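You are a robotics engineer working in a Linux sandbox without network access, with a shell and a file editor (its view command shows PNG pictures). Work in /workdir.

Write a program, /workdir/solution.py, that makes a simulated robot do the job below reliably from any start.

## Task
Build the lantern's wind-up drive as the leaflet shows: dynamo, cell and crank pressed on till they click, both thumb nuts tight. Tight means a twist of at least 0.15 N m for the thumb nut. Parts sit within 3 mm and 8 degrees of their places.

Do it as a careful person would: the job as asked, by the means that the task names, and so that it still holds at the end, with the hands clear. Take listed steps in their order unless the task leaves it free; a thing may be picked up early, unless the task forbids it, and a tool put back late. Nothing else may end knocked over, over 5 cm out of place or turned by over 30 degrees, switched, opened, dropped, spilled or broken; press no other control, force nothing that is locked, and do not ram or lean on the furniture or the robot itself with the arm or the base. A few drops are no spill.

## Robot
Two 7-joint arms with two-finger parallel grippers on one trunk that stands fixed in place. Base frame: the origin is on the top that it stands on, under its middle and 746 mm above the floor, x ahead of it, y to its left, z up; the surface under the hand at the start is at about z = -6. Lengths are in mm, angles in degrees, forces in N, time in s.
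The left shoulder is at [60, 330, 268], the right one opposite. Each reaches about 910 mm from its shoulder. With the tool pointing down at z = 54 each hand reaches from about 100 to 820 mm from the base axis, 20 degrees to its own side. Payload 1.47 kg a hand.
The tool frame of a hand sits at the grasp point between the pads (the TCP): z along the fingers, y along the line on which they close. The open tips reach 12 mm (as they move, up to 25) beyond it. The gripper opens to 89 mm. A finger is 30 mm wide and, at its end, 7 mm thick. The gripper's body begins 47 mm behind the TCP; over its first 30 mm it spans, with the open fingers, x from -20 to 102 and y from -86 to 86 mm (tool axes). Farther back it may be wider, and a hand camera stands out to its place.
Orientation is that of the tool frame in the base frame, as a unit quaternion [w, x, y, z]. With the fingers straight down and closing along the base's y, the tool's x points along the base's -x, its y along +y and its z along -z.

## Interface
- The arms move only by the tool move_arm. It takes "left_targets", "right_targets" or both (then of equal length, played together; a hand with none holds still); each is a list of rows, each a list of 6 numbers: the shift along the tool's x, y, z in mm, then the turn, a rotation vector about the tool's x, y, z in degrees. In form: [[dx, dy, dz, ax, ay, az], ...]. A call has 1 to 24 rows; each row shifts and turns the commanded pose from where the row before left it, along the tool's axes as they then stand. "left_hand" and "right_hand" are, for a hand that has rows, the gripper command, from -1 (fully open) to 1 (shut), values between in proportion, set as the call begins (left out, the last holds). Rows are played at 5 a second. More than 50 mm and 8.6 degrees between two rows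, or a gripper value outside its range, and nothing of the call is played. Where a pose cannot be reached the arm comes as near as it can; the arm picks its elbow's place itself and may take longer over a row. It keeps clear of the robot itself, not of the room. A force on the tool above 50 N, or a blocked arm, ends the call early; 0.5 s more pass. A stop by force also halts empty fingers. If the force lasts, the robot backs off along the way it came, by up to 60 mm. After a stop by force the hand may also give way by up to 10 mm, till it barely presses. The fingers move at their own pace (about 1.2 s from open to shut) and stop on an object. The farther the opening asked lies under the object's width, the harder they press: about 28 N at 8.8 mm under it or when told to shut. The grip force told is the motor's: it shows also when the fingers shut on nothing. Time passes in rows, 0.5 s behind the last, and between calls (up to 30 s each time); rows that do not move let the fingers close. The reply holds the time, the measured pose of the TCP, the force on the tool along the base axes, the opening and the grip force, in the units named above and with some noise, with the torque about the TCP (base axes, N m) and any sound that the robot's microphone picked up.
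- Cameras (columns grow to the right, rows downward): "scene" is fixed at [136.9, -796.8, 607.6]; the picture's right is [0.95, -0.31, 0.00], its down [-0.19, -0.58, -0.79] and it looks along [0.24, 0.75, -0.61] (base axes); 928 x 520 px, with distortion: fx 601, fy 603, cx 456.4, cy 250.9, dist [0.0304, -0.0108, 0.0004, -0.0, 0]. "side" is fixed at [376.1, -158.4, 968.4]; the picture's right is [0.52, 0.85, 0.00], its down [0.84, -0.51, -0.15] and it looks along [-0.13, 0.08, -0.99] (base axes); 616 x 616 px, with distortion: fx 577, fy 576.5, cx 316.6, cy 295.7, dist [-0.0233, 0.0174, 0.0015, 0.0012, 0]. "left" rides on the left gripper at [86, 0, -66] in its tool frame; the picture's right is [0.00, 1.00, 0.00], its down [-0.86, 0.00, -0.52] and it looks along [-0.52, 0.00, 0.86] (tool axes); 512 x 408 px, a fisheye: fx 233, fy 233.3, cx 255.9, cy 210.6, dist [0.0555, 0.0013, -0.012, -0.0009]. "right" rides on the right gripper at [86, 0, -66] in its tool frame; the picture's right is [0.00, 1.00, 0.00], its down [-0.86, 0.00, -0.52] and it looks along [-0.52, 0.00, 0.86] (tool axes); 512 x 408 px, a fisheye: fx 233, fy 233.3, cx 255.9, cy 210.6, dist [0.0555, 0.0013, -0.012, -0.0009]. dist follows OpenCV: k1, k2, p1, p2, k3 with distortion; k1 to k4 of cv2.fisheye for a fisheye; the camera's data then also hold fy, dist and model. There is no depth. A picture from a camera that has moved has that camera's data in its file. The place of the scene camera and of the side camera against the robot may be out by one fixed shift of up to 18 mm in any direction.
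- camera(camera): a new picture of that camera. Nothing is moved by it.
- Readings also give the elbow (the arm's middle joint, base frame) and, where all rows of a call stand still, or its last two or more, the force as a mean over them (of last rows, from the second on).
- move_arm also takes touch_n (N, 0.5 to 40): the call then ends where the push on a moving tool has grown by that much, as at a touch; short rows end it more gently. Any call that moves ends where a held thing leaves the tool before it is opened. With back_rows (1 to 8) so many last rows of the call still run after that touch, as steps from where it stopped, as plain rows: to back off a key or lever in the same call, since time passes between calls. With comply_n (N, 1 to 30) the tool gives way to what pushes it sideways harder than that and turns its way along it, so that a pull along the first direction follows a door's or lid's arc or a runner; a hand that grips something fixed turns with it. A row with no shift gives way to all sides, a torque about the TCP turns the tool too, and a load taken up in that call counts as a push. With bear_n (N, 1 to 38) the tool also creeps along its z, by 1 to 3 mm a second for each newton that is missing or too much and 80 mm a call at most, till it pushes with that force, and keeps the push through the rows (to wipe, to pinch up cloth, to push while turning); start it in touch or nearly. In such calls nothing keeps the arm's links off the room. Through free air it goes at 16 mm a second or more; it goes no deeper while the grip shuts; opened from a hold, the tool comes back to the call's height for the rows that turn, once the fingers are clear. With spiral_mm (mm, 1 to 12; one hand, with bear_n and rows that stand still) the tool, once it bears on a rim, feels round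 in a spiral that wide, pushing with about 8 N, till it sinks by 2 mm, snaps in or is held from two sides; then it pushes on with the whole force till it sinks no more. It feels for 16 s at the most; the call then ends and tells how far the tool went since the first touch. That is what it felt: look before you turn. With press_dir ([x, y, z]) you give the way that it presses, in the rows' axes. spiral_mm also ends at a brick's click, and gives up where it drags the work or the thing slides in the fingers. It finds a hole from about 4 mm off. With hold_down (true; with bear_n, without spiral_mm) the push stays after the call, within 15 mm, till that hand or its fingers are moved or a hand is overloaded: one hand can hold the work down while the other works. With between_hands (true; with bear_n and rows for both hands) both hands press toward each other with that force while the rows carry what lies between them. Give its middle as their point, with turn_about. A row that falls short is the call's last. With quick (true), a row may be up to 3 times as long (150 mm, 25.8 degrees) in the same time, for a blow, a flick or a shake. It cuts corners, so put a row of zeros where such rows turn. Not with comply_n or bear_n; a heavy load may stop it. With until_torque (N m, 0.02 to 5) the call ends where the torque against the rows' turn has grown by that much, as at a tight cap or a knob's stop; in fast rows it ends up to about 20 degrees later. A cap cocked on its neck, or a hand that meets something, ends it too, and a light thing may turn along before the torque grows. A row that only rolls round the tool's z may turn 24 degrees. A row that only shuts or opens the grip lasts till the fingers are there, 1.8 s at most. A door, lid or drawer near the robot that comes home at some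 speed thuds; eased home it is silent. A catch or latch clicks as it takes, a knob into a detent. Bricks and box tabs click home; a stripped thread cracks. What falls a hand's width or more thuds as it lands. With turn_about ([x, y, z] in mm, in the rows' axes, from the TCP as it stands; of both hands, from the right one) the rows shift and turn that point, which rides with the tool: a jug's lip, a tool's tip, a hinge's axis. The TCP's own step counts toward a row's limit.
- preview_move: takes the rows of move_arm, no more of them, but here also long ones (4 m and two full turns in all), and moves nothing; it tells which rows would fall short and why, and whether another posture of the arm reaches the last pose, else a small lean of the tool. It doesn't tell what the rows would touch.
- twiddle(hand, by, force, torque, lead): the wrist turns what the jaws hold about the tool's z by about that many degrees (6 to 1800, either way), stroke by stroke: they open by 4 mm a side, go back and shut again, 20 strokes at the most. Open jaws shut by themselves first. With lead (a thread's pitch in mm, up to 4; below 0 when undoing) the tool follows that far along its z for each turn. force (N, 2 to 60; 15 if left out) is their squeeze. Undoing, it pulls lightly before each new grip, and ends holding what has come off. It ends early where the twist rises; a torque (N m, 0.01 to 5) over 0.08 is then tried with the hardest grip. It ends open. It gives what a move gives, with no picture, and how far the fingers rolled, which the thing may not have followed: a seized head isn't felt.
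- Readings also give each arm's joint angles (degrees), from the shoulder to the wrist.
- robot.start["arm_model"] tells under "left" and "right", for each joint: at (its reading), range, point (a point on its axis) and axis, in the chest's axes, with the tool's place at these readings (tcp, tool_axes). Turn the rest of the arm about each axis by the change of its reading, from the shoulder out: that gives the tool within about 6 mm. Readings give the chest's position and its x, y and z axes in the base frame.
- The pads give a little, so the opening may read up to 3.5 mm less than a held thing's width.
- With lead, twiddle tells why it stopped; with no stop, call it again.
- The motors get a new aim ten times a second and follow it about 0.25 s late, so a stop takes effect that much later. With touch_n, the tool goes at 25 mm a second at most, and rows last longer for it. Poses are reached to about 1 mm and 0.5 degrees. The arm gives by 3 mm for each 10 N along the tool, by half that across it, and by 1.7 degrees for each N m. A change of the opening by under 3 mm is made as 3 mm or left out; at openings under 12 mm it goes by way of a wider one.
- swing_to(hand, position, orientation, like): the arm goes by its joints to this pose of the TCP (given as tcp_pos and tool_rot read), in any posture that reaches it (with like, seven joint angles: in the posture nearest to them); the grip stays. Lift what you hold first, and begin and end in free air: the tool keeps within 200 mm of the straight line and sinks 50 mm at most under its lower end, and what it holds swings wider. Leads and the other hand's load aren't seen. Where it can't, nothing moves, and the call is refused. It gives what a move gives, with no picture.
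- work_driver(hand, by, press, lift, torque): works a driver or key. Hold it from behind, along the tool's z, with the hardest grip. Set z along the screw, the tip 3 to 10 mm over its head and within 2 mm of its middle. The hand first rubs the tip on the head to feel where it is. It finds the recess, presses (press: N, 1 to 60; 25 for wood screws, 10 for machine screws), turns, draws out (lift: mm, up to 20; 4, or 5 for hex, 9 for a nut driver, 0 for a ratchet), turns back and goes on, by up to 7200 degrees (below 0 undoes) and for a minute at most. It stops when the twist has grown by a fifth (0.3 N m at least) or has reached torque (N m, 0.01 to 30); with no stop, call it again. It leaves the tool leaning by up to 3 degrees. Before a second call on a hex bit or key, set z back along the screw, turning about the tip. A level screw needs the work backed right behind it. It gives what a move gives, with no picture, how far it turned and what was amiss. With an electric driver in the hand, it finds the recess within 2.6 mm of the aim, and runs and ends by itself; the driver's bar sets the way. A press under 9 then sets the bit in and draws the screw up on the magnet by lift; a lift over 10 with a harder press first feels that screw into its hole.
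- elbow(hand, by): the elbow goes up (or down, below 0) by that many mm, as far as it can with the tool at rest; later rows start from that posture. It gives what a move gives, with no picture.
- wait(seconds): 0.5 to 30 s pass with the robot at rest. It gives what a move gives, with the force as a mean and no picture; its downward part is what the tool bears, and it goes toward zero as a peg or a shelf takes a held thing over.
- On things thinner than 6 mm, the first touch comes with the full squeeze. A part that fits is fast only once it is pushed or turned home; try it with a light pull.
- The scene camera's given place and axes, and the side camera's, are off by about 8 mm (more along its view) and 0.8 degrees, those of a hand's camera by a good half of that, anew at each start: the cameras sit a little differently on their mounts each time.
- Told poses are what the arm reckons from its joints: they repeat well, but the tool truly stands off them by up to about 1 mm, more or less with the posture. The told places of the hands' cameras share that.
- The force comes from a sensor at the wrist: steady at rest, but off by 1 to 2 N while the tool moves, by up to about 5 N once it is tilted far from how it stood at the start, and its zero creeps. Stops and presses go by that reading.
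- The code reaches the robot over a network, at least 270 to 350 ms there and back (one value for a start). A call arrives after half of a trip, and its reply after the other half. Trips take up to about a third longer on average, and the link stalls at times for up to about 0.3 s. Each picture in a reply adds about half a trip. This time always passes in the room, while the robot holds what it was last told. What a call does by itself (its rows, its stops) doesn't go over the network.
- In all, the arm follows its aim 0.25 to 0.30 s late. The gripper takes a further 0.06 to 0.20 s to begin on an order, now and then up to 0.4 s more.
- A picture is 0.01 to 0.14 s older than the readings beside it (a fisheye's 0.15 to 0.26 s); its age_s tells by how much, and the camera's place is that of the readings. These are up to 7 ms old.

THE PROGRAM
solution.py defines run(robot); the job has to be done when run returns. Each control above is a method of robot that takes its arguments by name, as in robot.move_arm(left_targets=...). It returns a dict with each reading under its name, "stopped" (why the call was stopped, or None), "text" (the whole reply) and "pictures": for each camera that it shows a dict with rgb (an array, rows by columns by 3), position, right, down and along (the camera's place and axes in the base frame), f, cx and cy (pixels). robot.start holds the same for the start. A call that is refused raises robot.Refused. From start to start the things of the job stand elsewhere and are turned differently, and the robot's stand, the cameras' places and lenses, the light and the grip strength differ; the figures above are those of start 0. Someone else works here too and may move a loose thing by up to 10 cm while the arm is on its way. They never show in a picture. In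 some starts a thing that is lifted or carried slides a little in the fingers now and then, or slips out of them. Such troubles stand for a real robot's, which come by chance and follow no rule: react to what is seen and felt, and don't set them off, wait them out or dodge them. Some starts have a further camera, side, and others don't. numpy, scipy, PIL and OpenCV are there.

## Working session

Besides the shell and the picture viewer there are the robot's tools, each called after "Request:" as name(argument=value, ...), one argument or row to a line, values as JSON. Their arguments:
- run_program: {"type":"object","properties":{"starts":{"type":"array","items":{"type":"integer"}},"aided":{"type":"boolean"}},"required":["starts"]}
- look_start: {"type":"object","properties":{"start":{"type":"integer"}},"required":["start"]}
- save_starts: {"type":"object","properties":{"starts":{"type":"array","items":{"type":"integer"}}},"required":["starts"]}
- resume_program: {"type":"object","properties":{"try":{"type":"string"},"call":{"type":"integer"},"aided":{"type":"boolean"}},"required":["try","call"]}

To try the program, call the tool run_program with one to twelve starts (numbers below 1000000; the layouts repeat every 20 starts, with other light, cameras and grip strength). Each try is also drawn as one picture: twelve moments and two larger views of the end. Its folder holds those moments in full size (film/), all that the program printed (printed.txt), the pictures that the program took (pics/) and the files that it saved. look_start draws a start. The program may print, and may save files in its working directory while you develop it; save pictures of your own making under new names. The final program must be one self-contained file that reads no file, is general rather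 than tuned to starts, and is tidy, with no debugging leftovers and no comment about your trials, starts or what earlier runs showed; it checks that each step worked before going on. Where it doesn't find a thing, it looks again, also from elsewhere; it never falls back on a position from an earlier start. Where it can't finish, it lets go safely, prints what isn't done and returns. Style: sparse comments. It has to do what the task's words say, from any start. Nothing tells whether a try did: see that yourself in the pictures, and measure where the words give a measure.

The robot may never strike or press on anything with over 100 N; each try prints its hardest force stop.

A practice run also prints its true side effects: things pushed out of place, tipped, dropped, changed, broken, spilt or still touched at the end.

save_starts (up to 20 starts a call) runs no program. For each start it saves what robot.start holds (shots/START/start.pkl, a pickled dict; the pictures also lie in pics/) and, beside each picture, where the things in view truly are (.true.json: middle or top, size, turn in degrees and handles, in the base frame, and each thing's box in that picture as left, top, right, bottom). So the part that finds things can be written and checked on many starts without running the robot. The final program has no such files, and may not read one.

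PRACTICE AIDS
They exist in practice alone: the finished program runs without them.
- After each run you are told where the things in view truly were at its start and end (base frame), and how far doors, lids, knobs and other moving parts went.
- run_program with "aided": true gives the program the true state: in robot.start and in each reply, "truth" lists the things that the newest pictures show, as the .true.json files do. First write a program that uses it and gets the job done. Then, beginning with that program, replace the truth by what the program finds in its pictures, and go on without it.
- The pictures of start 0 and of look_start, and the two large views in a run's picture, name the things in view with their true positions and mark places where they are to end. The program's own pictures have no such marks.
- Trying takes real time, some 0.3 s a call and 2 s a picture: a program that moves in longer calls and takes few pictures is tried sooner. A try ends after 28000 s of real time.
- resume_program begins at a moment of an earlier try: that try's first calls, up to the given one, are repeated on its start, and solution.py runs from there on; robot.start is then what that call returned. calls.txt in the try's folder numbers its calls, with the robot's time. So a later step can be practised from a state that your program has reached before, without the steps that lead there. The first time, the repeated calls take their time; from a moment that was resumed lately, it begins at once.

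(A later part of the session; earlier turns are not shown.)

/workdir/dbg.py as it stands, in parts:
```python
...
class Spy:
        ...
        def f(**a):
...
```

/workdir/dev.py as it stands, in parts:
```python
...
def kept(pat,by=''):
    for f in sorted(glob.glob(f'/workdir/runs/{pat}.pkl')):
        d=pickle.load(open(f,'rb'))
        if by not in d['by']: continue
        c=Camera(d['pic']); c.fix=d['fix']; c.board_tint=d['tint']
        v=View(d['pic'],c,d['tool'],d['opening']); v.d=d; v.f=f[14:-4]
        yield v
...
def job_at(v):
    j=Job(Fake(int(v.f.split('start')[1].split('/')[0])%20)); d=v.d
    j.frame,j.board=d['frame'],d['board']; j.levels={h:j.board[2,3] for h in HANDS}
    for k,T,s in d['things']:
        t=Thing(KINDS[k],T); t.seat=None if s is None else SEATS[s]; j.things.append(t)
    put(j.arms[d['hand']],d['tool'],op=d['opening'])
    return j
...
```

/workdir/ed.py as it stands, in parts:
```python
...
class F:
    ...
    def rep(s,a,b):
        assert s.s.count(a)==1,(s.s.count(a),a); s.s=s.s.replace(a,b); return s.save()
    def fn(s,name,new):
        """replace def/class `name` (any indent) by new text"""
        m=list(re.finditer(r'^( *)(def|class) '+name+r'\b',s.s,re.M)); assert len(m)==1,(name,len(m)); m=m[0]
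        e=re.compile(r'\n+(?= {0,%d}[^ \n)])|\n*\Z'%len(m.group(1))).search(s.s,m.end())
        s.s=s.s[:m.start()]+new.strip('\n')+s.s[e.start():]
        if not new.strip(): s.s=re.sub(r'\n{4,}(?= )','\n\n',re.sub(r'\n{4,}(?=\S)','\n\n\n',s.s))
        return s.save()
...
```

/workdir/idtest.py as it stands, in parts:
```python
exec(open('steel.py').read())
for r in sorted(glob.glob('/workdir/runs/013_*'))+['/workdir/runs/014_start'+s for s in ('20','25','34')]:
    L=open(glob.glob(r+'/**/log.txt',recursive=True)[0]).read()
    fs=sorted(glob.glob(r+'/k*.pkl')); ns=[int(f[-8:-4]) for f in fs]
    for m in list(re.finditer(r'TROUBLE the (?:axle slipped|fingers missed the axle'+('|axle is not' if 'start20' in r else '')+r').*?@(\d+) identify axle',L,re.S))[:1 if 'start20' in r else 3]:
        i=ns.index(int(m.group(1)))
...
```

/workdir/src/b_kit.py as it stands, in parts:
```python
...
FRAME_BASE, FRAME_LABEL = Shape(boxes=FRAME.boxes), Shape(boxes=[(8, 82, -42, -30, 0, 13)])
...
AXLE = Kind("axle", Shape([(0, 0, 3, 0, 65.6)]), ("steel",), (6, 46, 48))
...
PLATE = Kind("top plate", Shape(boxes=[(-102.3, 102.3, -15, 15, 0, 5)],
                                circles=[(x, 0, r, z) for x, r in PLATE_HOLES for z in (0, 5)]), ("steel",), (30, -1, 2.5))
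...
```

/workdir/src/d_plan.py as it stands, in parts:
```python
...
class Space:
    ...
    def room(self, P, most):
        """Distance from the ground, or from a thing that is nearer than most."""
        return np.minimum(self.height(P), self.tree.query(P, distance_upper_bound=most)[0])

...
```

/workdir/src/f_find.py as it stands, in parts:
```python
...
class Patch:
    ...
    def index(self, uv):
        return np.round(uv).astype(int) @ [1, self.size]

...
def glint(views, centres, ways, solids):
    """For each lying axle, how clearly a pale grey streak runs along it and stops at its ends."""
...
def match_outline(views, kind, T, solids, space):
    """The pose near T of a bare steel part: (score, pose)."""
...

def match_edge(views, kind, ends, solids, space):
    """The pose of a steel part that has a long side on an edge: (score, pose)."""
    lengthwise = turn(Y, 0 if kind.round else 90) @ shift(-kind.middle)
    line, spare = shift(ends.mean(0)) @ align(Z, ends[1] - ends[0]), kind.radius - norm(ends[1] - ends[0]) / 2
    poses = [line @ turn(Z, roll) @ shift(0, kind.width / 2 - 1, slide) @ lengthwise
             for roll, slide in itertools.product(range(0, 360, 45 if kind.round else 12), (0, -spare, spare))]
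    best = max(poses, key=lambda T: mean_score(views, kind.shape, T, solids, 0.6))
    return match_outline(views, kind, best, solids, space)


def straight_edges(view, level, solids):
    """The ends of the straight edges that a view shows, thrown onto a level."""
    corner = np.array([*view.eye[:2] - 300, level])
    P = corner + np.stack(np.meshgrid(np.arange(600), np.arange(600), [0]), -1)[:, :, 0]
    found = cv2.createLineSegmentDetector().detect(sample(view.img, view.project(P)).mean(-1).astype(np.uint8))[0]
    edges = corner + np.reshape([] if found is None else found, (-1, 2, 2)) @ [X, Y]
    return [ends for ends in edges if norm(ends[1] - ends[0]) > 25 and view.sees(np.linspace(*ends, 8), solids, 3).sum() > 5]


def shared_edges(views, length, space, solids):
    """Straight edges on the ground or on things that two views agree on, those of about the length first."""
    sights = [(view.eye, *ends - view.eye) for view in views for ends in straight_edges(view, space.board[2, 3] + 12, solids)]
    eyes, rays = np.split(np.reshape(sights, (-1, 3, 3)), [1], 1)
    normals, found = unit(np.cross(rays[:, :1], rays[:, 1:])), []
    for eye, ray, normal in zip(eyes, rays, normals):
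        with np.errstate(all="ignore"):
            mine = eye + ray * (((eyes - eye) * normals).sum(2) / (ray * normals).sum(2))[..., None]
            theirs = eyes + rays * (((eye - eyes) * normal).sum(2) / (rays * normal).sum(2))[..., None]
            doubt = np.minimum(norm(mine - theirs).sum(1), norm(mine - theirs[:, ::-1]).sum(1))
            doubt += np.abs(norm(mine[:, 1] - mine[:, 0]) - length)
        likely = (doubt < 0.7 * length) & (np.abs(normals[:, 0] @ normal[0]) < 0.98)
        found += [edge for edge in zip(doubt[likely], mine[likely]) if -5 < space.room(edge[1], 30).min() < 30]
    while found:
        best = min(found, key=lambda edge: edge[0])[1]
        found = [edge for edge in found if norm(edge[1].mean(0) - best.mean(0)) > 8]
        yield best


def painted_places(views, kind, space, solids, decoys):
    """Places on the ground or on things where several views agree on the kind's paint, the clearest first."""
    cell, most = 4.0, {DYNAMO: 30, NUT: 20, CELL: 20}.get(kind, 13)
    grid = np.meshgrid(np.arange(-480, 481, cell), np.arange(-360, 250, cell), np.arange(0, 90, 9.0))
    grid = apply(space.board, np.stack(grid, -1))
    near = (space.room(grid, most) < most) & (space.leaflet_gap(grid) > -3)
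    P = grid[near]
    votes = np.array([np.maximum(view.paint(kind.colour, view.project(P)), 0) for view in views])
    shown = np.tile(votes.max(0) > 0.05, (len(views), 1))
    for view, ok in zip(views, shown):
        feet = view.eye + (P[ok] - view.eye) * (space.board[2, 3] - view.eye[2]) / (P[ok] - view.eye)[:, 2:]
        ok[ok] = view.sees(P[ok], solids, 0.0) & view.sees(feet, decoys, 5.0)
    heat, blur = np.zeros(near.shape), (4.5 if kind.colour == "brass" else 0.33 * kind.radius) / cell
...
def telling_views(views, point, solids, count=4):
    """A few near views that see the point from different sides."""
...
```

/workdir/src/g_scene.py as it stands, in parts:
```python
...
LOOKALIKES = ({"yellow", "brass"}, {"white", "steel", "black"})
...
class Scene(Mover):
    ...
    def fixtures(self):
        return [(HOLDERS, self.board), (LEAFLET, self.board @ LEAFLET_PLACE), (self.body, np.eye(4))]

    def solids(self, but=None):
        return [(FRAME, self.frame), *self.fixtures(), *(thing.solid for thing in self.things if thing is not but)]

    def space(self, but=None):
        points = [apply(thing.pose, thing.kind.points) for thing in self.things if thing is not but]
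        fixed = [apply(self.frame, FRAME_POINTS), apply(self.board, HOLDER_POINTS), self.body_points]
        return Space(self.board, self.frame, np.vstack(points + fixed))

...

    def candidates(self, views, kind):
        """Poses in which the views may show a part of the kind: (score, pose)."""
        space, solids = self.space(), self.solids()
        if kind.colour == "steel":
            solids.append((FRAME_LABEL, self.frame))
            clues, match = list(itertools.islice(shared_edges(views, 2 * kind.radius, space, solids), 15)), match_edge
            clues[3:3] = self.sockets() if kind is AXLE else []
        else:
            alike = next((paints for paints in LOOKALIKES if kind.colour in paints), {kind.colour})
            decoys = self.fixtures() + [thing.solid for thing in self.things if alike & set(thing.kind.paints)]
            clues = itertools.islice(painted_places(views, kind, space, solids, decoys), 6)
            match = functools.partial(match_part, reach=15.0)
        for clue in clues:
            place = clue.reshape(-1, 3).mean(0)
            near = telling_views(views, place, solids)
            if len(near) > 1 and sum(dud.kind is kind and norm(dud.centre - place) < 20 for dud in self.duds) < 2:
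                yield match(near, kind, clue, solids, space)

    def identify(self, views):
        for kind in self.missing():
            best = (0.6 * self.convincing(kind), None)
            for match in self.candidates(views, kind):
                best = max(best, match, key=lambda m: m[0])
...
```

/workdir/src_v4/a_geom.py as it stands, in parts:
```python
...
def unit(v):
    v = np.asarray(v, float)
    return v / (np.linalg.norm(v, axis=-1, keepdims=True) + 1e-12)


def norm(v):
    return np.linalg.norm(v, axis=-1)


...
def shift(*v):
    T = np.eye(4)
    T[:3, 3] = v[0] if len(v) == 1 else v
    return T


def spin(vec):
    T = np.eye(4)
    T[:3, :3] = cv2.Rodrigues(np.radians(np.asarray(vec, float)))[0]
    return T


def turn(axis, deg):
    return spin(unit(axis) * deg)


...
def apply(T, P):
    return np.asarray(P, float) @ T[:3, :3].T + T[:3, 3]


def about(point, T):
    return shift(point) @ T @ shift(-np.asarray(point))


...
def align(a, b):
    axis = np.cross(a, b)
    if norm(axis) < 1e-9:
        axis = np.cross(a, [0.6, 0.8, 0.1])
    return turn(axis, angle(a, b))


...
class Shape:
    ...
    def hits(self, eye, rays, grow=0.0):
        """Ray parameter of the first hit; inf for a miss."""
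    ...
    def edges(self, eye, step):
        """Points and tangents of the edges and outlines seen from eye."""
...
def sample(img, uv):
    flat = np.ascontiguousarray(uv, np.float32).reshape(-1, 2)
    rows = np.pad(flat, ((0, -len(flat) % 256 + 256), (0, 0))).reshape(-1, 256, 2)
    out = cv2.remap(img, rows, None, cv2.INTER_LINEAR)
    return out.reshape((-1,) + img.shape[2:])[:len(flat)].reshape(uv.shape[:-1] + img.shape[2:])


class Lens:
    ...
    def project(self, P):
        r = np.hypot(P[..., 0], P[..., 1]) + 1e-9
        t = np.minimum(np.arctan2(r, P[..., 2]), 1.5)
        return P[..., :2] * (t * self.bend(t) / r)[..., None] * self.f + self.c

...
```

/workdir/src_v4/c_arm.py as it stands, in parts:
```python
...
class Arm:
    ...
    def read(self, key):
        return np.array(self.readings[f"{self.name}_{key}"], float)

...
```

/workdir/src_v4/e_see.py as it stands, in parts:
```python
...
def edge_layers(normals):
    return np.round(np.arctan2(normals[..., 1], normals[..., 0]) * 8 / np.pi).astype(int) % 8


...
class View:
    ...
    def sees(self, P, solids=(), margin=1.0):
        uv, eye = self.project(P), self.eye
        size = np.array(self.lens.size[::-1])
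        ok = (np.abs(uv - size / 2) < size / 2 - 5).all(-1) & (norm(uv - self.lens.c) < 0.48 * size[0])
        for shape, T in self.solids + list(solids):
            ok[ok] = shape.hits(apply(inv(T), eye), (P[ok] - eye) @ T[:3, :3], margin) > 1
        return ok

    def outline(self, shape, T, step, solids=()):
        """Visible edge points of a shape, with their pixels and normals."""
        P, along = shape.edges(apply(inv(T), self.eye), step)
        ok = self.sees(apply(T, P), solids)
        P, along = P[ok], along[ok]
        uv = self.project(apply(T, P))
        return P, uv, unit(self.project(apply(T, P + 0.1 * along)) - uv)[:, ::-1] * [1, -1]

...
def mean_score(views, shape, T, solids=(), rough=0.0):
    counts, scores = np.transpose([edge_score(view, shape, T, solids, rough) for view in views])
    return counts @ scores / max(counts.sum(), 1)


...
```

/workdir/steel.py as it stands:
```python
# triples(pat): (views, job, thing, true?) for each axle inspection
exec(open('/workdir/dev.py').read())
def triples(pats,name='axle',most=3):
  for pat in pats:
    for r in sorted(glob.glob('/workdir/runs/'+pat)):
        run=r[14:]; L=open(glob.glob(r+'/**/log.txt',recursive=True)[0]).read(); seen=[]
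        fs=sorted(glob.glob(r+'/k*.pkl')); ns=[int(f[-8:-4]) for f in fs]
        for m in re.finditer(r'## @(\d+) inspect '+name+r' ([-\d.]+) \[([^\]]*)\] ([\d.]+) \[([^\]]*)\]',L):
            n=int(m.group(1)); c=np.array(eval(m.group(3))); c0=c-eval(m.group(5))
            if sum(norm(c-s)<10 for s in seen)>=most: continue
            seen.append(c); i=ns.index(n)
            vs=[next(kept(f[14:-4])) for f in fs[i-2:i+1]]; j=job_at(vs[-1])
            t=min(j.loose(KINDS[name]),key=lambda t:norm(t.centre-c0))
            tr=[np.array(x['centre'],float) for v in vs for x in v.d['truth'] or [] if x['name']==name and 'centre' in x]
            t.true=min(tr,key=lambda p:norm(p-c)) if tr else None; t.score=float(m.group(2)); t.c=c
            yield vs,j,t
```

View /tmp/a.png

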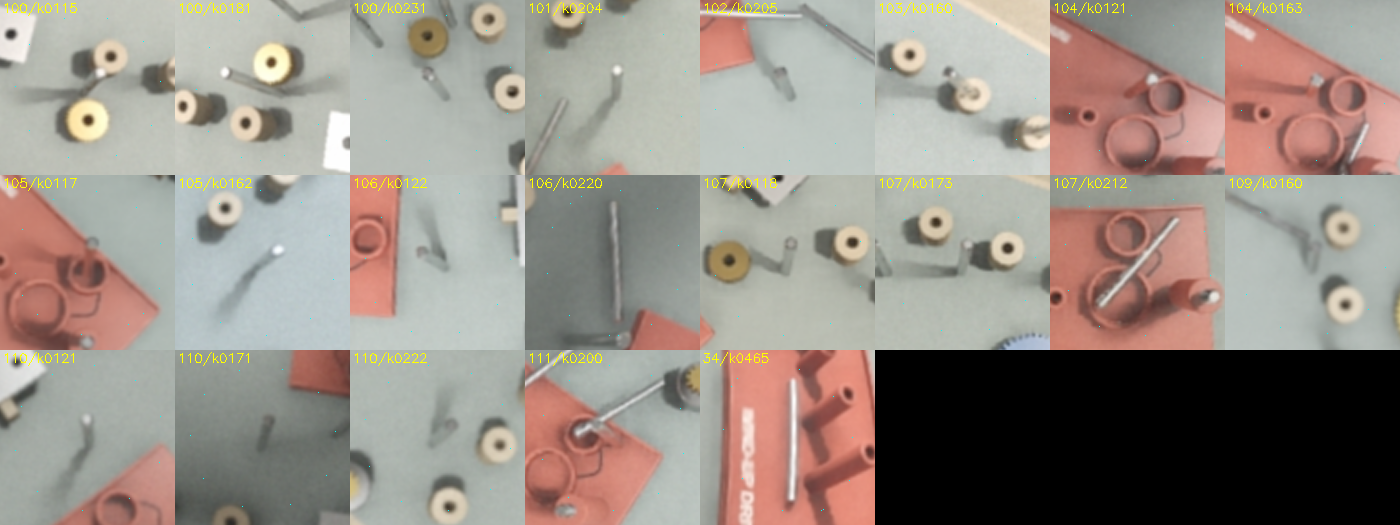

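```bash
cd /workdir && cat > idset.py <<'E'
exec(open('steel.py').read())
def searches():
  for r in sorted(glob.glob('/workdir/runs/013_*'))+['/workdir/runs/014_start'+s for s in ('20','25','34')]:
    L=open(glob.glob(r+'/**/log.txt',recursive=True)[0]).read()
    fs=sorted(glob.glob(r+'/k*.pkl')); ns=[int(f[-8:-4]) for f in fs]
    for m in list(re.finditer(r'TROUBLE the (?:axle slipped|fingers missed the axle'+('|axle is not' if 'start20' in r else '')+r').*?@(\d+) identify axle',L,re.S))[:1 if 'start20' in r else 3]:
        i=ns.index(int(m.group(1)))
        vs=[next(kept(f[14:-4])) for f in fs[i-2:i+1]]; j=job_at(vs[-1])
        tr={tuple(x['centre']) for v in vs for x in v.d['truth'] or [] if x['name']=='axle' and 'centre' in x}
        tr=[np.array(p,float) for p in tr or {'20':[[244,-34,39]],'25':[[297,-38,8]],'34':[[231,132,9],[276,-24,15]][:1+(i>60)]}.get(r[-2:],[])]
        j.things=[t for t in j.things if t.kind is not AXLE or t.seat or t.tilt<3 or any(norm(t.centre-p)<4 for p in tr)]
        tr=[p for p in tr if all(norm(t.centre-p)>8 for t in j.things if t.kind is AXLE)]
        yield vs,j,tr
E
cat > /tmp/s.py <<'E'
exec(open('idset.py').read())
def up(views,place,space,solids,mode):
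    axis=np.arange(-70,70,1.25)
    feet=np.array([*place[:2],space.board[2,3]+8])+np.stack(np.meshgrid(axis,axis,[0]),-1).reshape(-1,3)
    sky=place+1e4*Z
    feet[:,2]-=1e4*(np.min([shape.hits(apply(to,sky),(feet-sky)@to[:3,:3].T) for shape,to in space.ground],0)-1)
    feet=feet[space.room(feet+55*Z,9)>8]
    P=feet[:,None]+np.arange(24,66,4)[:,None]*Z; S=[]
    for view in views:
        side=3*unit(np.cross(Z,view.eye-feet))[:,None]
        uv=view.project(np.stack([P-side,P+side]))
        def at(uv,n):
            u,v=np.moveaxis(np.clip(np.round(uv).astype(int),-1,view.lens.size[::-1])+1,-1,0); return view.edges[edge_layers(n),v,u]
        sides=at(uv,uv[1]-uv[0])
        ring=np.array([turn(Z,a)[:3,0] for a in np.arange(8)*45])*3
        top=feet[:,None]+65.6*Z; ruv=view.project(top+ring); cap=at(ruv,ruv-view.project(top))
        S.append([sides.min(0).mean(1),sides.mean((0,2)),cap.mean(1),np.minimum(cap[:,:4],cap[:,4:]).mean(1)])
    S=np.array(S)
    return feet,[S[:,1].mean(0)*.5+S[:,2].mean(0)*.5,S[:,2].mean(0),np.sqrt(S[:,1]*S[:,2]).mean(0),np.sqrt(S[:,0]*S[:,3]).mean(0),(S[:,1]*S[:,2]).prod(0)**(1/6)]
for vs,j,tr in searches():
    st=[p for p in tr if 30<p[2]-j.board[2,3]<42]
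    if not st: continue
    feet,ss=up(vs,st[0],j.space(),j.solids(),0)
    near=norm(feet[:,:2]-st[0][:2])<2.5; far=np.all([norm(feet[:,:2]-p[:2])>7 for p in st],0)
    print(vs[-1].f[9:],' | '.join('%.2f %.2f'%(s[near].max(),s[far].max()) for s in ss))
E
time python3 - < /tmp/s.py
```

```text
100/k0115 0.40 0.32 | 0.41 0.31 | 0.40 0.32 | 0.24 0.19 | 0.40 0.31
100/k0181 0.41 0.26 | 0.32 0.31 | 0.38 0.24 | 0.25 0.16 | 0.34 0.21
100/k0231 0.43 0.30 | 0.34 0.30 | 0.42 0.26 | 0.30 0.19 | 0.42 0.24
101/k0204 0.42 0.28 | 0.28 0.28 | 0.38 0.26 | 0.25 0.16 | 0.38 0.25
102/k0205 0.35 0.22 | 0.28 0.26 | 0.34 0.20 | 0.21 0.12 | 0.34 0.20
103/k0199 0.32 0.25 | 0.20 0.32 | 0.28 0.25 | 0.19 0.15 | 0.27 0.25
104/k0121 0.37 0.23 | 0.31 0.23 | 0.36 0.22 | 0.22 0.16 | 0.36 0.21
104/k0163 0.30 0.30 | 0.26 0.25 | 0.29 0.28 | 0.16 0.16 | 0.28 0.28
104/k0204 0.37 0.28 | 0.31 0.27 | 0.35 0.26 | 0.25 0.14 | 0.35 0.25
105/k0117 0.33 0.25 | 0.34 0.37 | 0.32 0.21 | 0.22 0.11 | 0.32 0.21
105/k0162 0.40 0.32 | 0.35 0.31 | 0.39 0.30 | 0.26 0.19 | 0.39 0.29
105/k0203 0.26 0.22 | 0.22 0.29 | 0.26 0.21 | 0.15 0.12 | 0.24 0.19
106/k0122 0.44 0.26 | 0.36 0.28 | 0.43 0.24 | 0.29 0.17 | 0.43 0.18
107/k0118 0.43 0.25 | 0.37 0.32 | 0.42 0.24 | 0.29 0.14 | 0.41 0.21
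107/k0173 0.34 0.26 | 0.28 0.32 | 0.33 0.26 | 0.15 0.13 | 0.33 0.22
107/k0212 0.30 0.25 | 0.24 0.27 | 0.28 0.24 | 0.19 0.14 | 0.28 0.23
109/k0160 0.29 0.25 | 0.27 0.32 | 0.29 0.24 | 0.16 0.15 | 0.26 0.22
110/k0121 0.40 0.28 | 0.29 0.25 | 0.37 0.25 | 0.24 0.15 | 0.35 0.21
110/k0171 0.40 0.26 | 0.27 0.25 | 0.37 0.26 | 0.25 0.20 | 0.36 0.19
110/k0222 0.40 0.26 | 0.31 0.31 | 0.39 0.25 | 0.24 0.15 | 0.38 0.21
111/k0200 0.34 0.25 | 0.26 0.25 | 0.32 0.24 | 0.22 0.17 | 0.32 0.23
20/k0284 0.29 0.19 | 0.29 0.25 | 0.28 0.18 | 0.19 0.15 | 0.27 0.15
real	0m14.298s
user	0m15.472s
sys	0m1.450s
```

```bash
cd /workdir && cat > /tmp/e.py <<'E'
from ed import F
f=F('e_see.py')
f.fn('votes','''
    def on_edge(self, uv, normals):
        u, v = np.moveaxis(np.clip(np.round(uv).astype(int), -1, self.lens.size[::-1]) + 1, -1, 0)
        return self.edges[edge_layers(normals), v, u]

    def votes(self, shape, T, poses, solids=()):
        """For each pose near T, how many of the shape's edge points then lie on edges."""
        P, _, normals = self.outline(shape, T, 1.5, solids)
        some = slice(None, None, len(P) // 250 + 1)
        uv = self.project(P[some] @ poses[:, :3, :3].transpose(0, 2, 1) + poses[:, None, :3, 3])
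        return self.on_edge(uv, normals[some]).sum(1)
''')
f=F('d_plan.py')
f.fn('settled','''
    def falls(self, P):
        """How far each point is straight above the ground."""
        sky = P.mean(0) + 1e4 * Z
        return 1e4 * (np.min([shape.hits(apply(to, sky), (P - sky) @ to[:3, :3].T) for shape, to in self.ground], 0) - 1)

    def settled(self, kind, T):
        """The pose in which a part comes to rest when it is lowered onto the ground."""
        P, centre = apply(T, kind.points), apply(T, kind.middle)
        levers = np.c_[np.ones(len(P)), np.radians(np.cross(P - centre, Z)[:, :2])]
        lift, *tilt = linprog([1, 0, 0], -levers, self.falls(P), bounds=[(None, None), (-20, 20), (-20, 20)]).x
        return shift(0, 0, lift) @ about(centre, spin([*tilt, 0])) @ T
''')
f=F('f_find.py')
f.fn('straight_edges','''
def straight_edges(view, level, solids):
    """The ends of the straight edges that a view shows, thrown onto a level."""
    corner = np.array([*view.eye[:2] - 300, level])
    P = corner + np.stack(np.meshgrid(np.arange(600), np.arange(600), [0]), -1)[:, :, 0]
    found = cv2.createLineSegmentDetector().detect(sample(view.img, view.project(P)).mean(-1).astype(np.uint8))[0]
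    edges = corner + np.reshape([] if found is None else found, (-1, 2, 2)) @ [X, Y]
    return [ends for ends in edges if norm(ends[1] - ends[0]) > 25 and view.sees(np.linspace(*ends, 8), solids, 2).sum() > 4]


def distinct(options, count):
    """The best few of (merit, place, clue) that lie apart."""
    places = []
    for _, place, clue in sorted(options, key=lambda option: -option[0]):
        if len(places) < count and all(norm(place - other) > 8 for other in places):
            places.append(place)
            yield place, clue


def lying_axles(views, space, solids):
    """Poses along the straight edges of single views that have a glint beside them."""
    found = []
    for view in views:
        poses = np.reshape([shift(ends.mean(0) + aside * unit(np.cross(Z, ends[1] - ends[0])))
                            @ align(Z, ends[1] - ends[0]) @ shift(0, 0, end * (AXLE.height - norm(ends[1] - ends[0])) / 2)
                            for ends in straight_edges(view, space.board[2, 3] + 7, solids)
                            for aside, end in itertools.product((-2.5, -1, 1, 2.5), (-1, 1))], (-1, 4, 4))
        scores = glint([view], poses[:, :3, 3], poses[:, :3, 2], solids)
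        found += [(score, T[:3, 3], T @ shift(-AXLE.middle)) for score, T in zip(scores, poses) if score > 0.12]
    return distinct(found, 8)


def standing_axles(views, near, space):
    """Upright poses on the ground about a place at which all views show the sides and the top of an axle."""
    grid = np.stack(np.meshgrid(*[np.arange(-70, 70, 1.25)] * 2, [8]), -1).reshape(-1, 3)
    feet = grid + [*near[:2], space.board[2, 3]]
    feet = (feet - space.falls(feet)[:, None] * Z)[space.room(feet + 50 * Z, 9) > 8, None]
    tops, rim, scores = feet + AXLE.height * Z, np.array([3 * turn(Z, a)[:3, 0] for a in range(0, 360, 45)]), 1.0
    for view in views:
        P, side = feet + np.outer(range(24, 66, 4), Z), 3 * unit(np.cross(Z, view.eye - feet))
        sides, caps = view.project(np.stack([P - side, P + side])), view.project(tops + rim)
        scores *= view.on_edge(sides, sides[1] - sides[0]).mean((0, 2)) * view.on_edge(caps, caps - view.project(tops)).mean(1)
    return distinct([(scores[i], feet[i, 0] + AXLE.middle, shift(feet[i, 0])) for i in np.argsort(-scores)[:200]], 2)
''')
f.fn('shared_edges','''
def plate_edges(views, space, solids):
    """Straight edges on the ground or on things that two views agree on, those of the plate's length first."""
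    sights = [(view.eye, *ends - view.eye) for view in views for ends in straight_edges(view, space.board[2, 3] + 12, solids)]
    eyes, rays = np.split(np.reshape(sights, (-1, 3, 3)), [1], 1)
    normals, found = unit(np.cross(rays[:, :1], rays[:, 1:])), []
    for eye, ray, normal in zip(eyes, rays, normals):
        with np.errstate(all="ignore"):
            mine = eye + ray * (((eyes - eye) * normals).sum(2) / (ray * normals).sum(2))[..., None]
            theirs = eyes + rays * (((eye - eyes) * normal).sum(2) / (rays * normal).sum(2))[..., None]
            doubts = np.minimum(norm(mine - theirs).sum(1), norm(mine - theirs[:, ::-1]).sum(1))
            doubts += np.abs(norm(mine[:, 1] - mine[:, 0]) - 2 * PLATE.radius)
        likely = (doubts < 1.4 * PLATE.radius) & (np.abs(normals[:, 0] @ normal[0]) < 0.98)
        found += [(-doubt, ends.mean(0), ends) for doubt, ends in zip(doubts[likely], mine[likely])
                  if -5 < space.room(ends, 30).min() < 30]
    return distinct(found, 15)
''')
f.fn('match_edge','''
def match_edge(views, kind, ends, solids, space):
    """The pose of a bar that has a long side on an edge: (score, pose)."""
    line, spare = shift(ends.mean(0)) @ align(Z, ends[1] - ends[0]), kind.radius - norm(ends[1] - ends[0]) / 2
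    poses = [line @ turn(Z, roll) @ shift(0, kind.width / 2 - 1, slide) @ turn(Y, 90) @ shift(-kind.middle)
             for roll, slide in itertools.product(range(0, 360, 12), (0, -spare, spare))]
    best = max(poses, key=lambda T: mean_score(views, kind.shape, T, solids, 0.6))
    return match_outline(views, kind, best, solids, space)
''')
f.rep("        yield best\n\n\ndef telling","        yield best, best\n\n\ndef telling")
f=F('g_scene.py')
f.fn('sockets',''); f.fn('known','')
f.fn('candidates','''
    def candidates(self, views, kind):
        """Poses in which the views may show a part of the kind: (score, pose)."""
        space, solids = self.space(), self.solids() + [(FRAME_LABEL, self.frame)] * (kind.colour == "steel")
        if kind is AXLE:
            clues, match = list(lying_axles(views, space, solids)), match_outline
            near = telling_views(views, self.last_seen[kind], ())
            clues[3:3] = standing_axles(near, self.last_seen[kind], space) if len(near) > 1 else ()
        elif kind is PLATE:
            clues, match = plate_edges(views, space, solids), match_edge
        else:
            alike = next((paints for paints in LOOKALIKES if kind.colour in paints), {kind.colour})
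            decoys = self.fixtures() + [thing.solid for thing in self.things if alike & set(thing.kind.paints)]
            clues = itertools.islice(painted_places(views, kind, space, solids, decoys), 6)
            match = functools.partial(match_part, reach=15.0)
        for place, clue in clues:
            near = telling_views(views, place, solids)
            if len(near) > 1 and sum(dud.kind is kind and norm(dud.centre - place) < 20 for dud in self.duds) < 2:
                score, T = match(near, kind, clue, solids, space)
                if all(norm(thing.centre - apply(T, kind.middle)) > 10 for thing in self.things if thing.kind is kind):
                    yield score, T
''')
E
python3 - < /tmp/e.py
cat > idtest.py <<'E'
exec(open('idset.py').read())
for i,(vs,j,tr) in enumerate(searches()):
        if i%2!=int(sys.argv[1]) or not tr: continue
        o=[]; j.last_seen[AXLE]=tr[0]*[1,1,0]+[15,10,80]; t0=time.time()
        for sc,T in j.candidates(vs,AXLE):
            e=min(norm(p-apply(T,AXLE.middle)) for p in tr)
            o.append(('%s%.2f%s'%('S' if abs(T[2,2])>.98 else '',sc,'*' if e<4 else '(%d)'%e if e<25 else '')).replace('0.','.') if sc>0.17 or e<4 else '-')
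        print(vs[-1].f[9:].replace('k0',''),' '.join(o),'%ds'%(time.time()-t0),flush=True)
E
(python3 idtest.py 0 > /tmp/o0 2>&1 & python3 idtest.py 1 > /tmp/o1 2>&1; wait); sort /tmp/o0 /tmp/o1
```

```text
100/115 S.54* S.32 1s
100/181 S.64* S.50* 1s
100/231 .22 - S.70* S.61* - 4s
101/123 .74* .73* S.32 S.32 - - - 5s
101/162 .69* .68* S.20 S.20 - - - - 7s
101/204 S.66* S.66* 3s
102/124 .57* .37(19) .51(4) S.23 4s
102/165 .66* .19 S.39 S.27(23) 4s
102/205 .61 S.56* S.55* .19 5s
103/117 .50* .58 S.28 - .38(14) .30 5s
103/160 S.24(13) 2s
103/199 .41* .24(20) S.55* S.55* 3s
104/121 S.50* S.33 1s
104/163 S.40* S.31 1s
104/204 .18 - S.58* S.47 - 4s
105/117 S.44* S.23 1s
105/162 S.56* S.28(17) 1s
105/203 .22(11) - S.45* S.31* 3s
106/122 S.61* S.26 1s
106/179 S.35 S.25 1s
106/220 .39* .24 - S.27 S.23 4s
107/118 - - S.64* S.64* - - 5s
107/173 - - S.55* S.55* 3s
107/212 - S.31(24) S.24(24) 2s
108/125 .44* S.30 S.24 .28(4) - 4s
108/165 .46(4) .32(9) .41(6) S.23 - .19 .27(12) 6s
108/205 .64* .44(7) .54* S.25 S.25 .42(7) .43(7) - 7s
109/118 .39* .39* S.27 3s
109/160 S.38* 2s
109/202 .44* .40* S.23 S.20 .57* .58* 5s
110/121 S.40(6) S.19 1s
110/171 - S.57* 2s
110/222 S.53* - 1s
111/122 .76* .75* S.22 S.26 3s
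111/161 S.32 S.21 .73* - 2s
111/200 .76* .77* .75* S.57* S.31(7) - 5s
20/284 S.32* 1s
25/225 .30* .43 S.25 S.24 2s
34/310 .22 S.25 2s
34/465 .20 S.23 S.23 - - 4s
```

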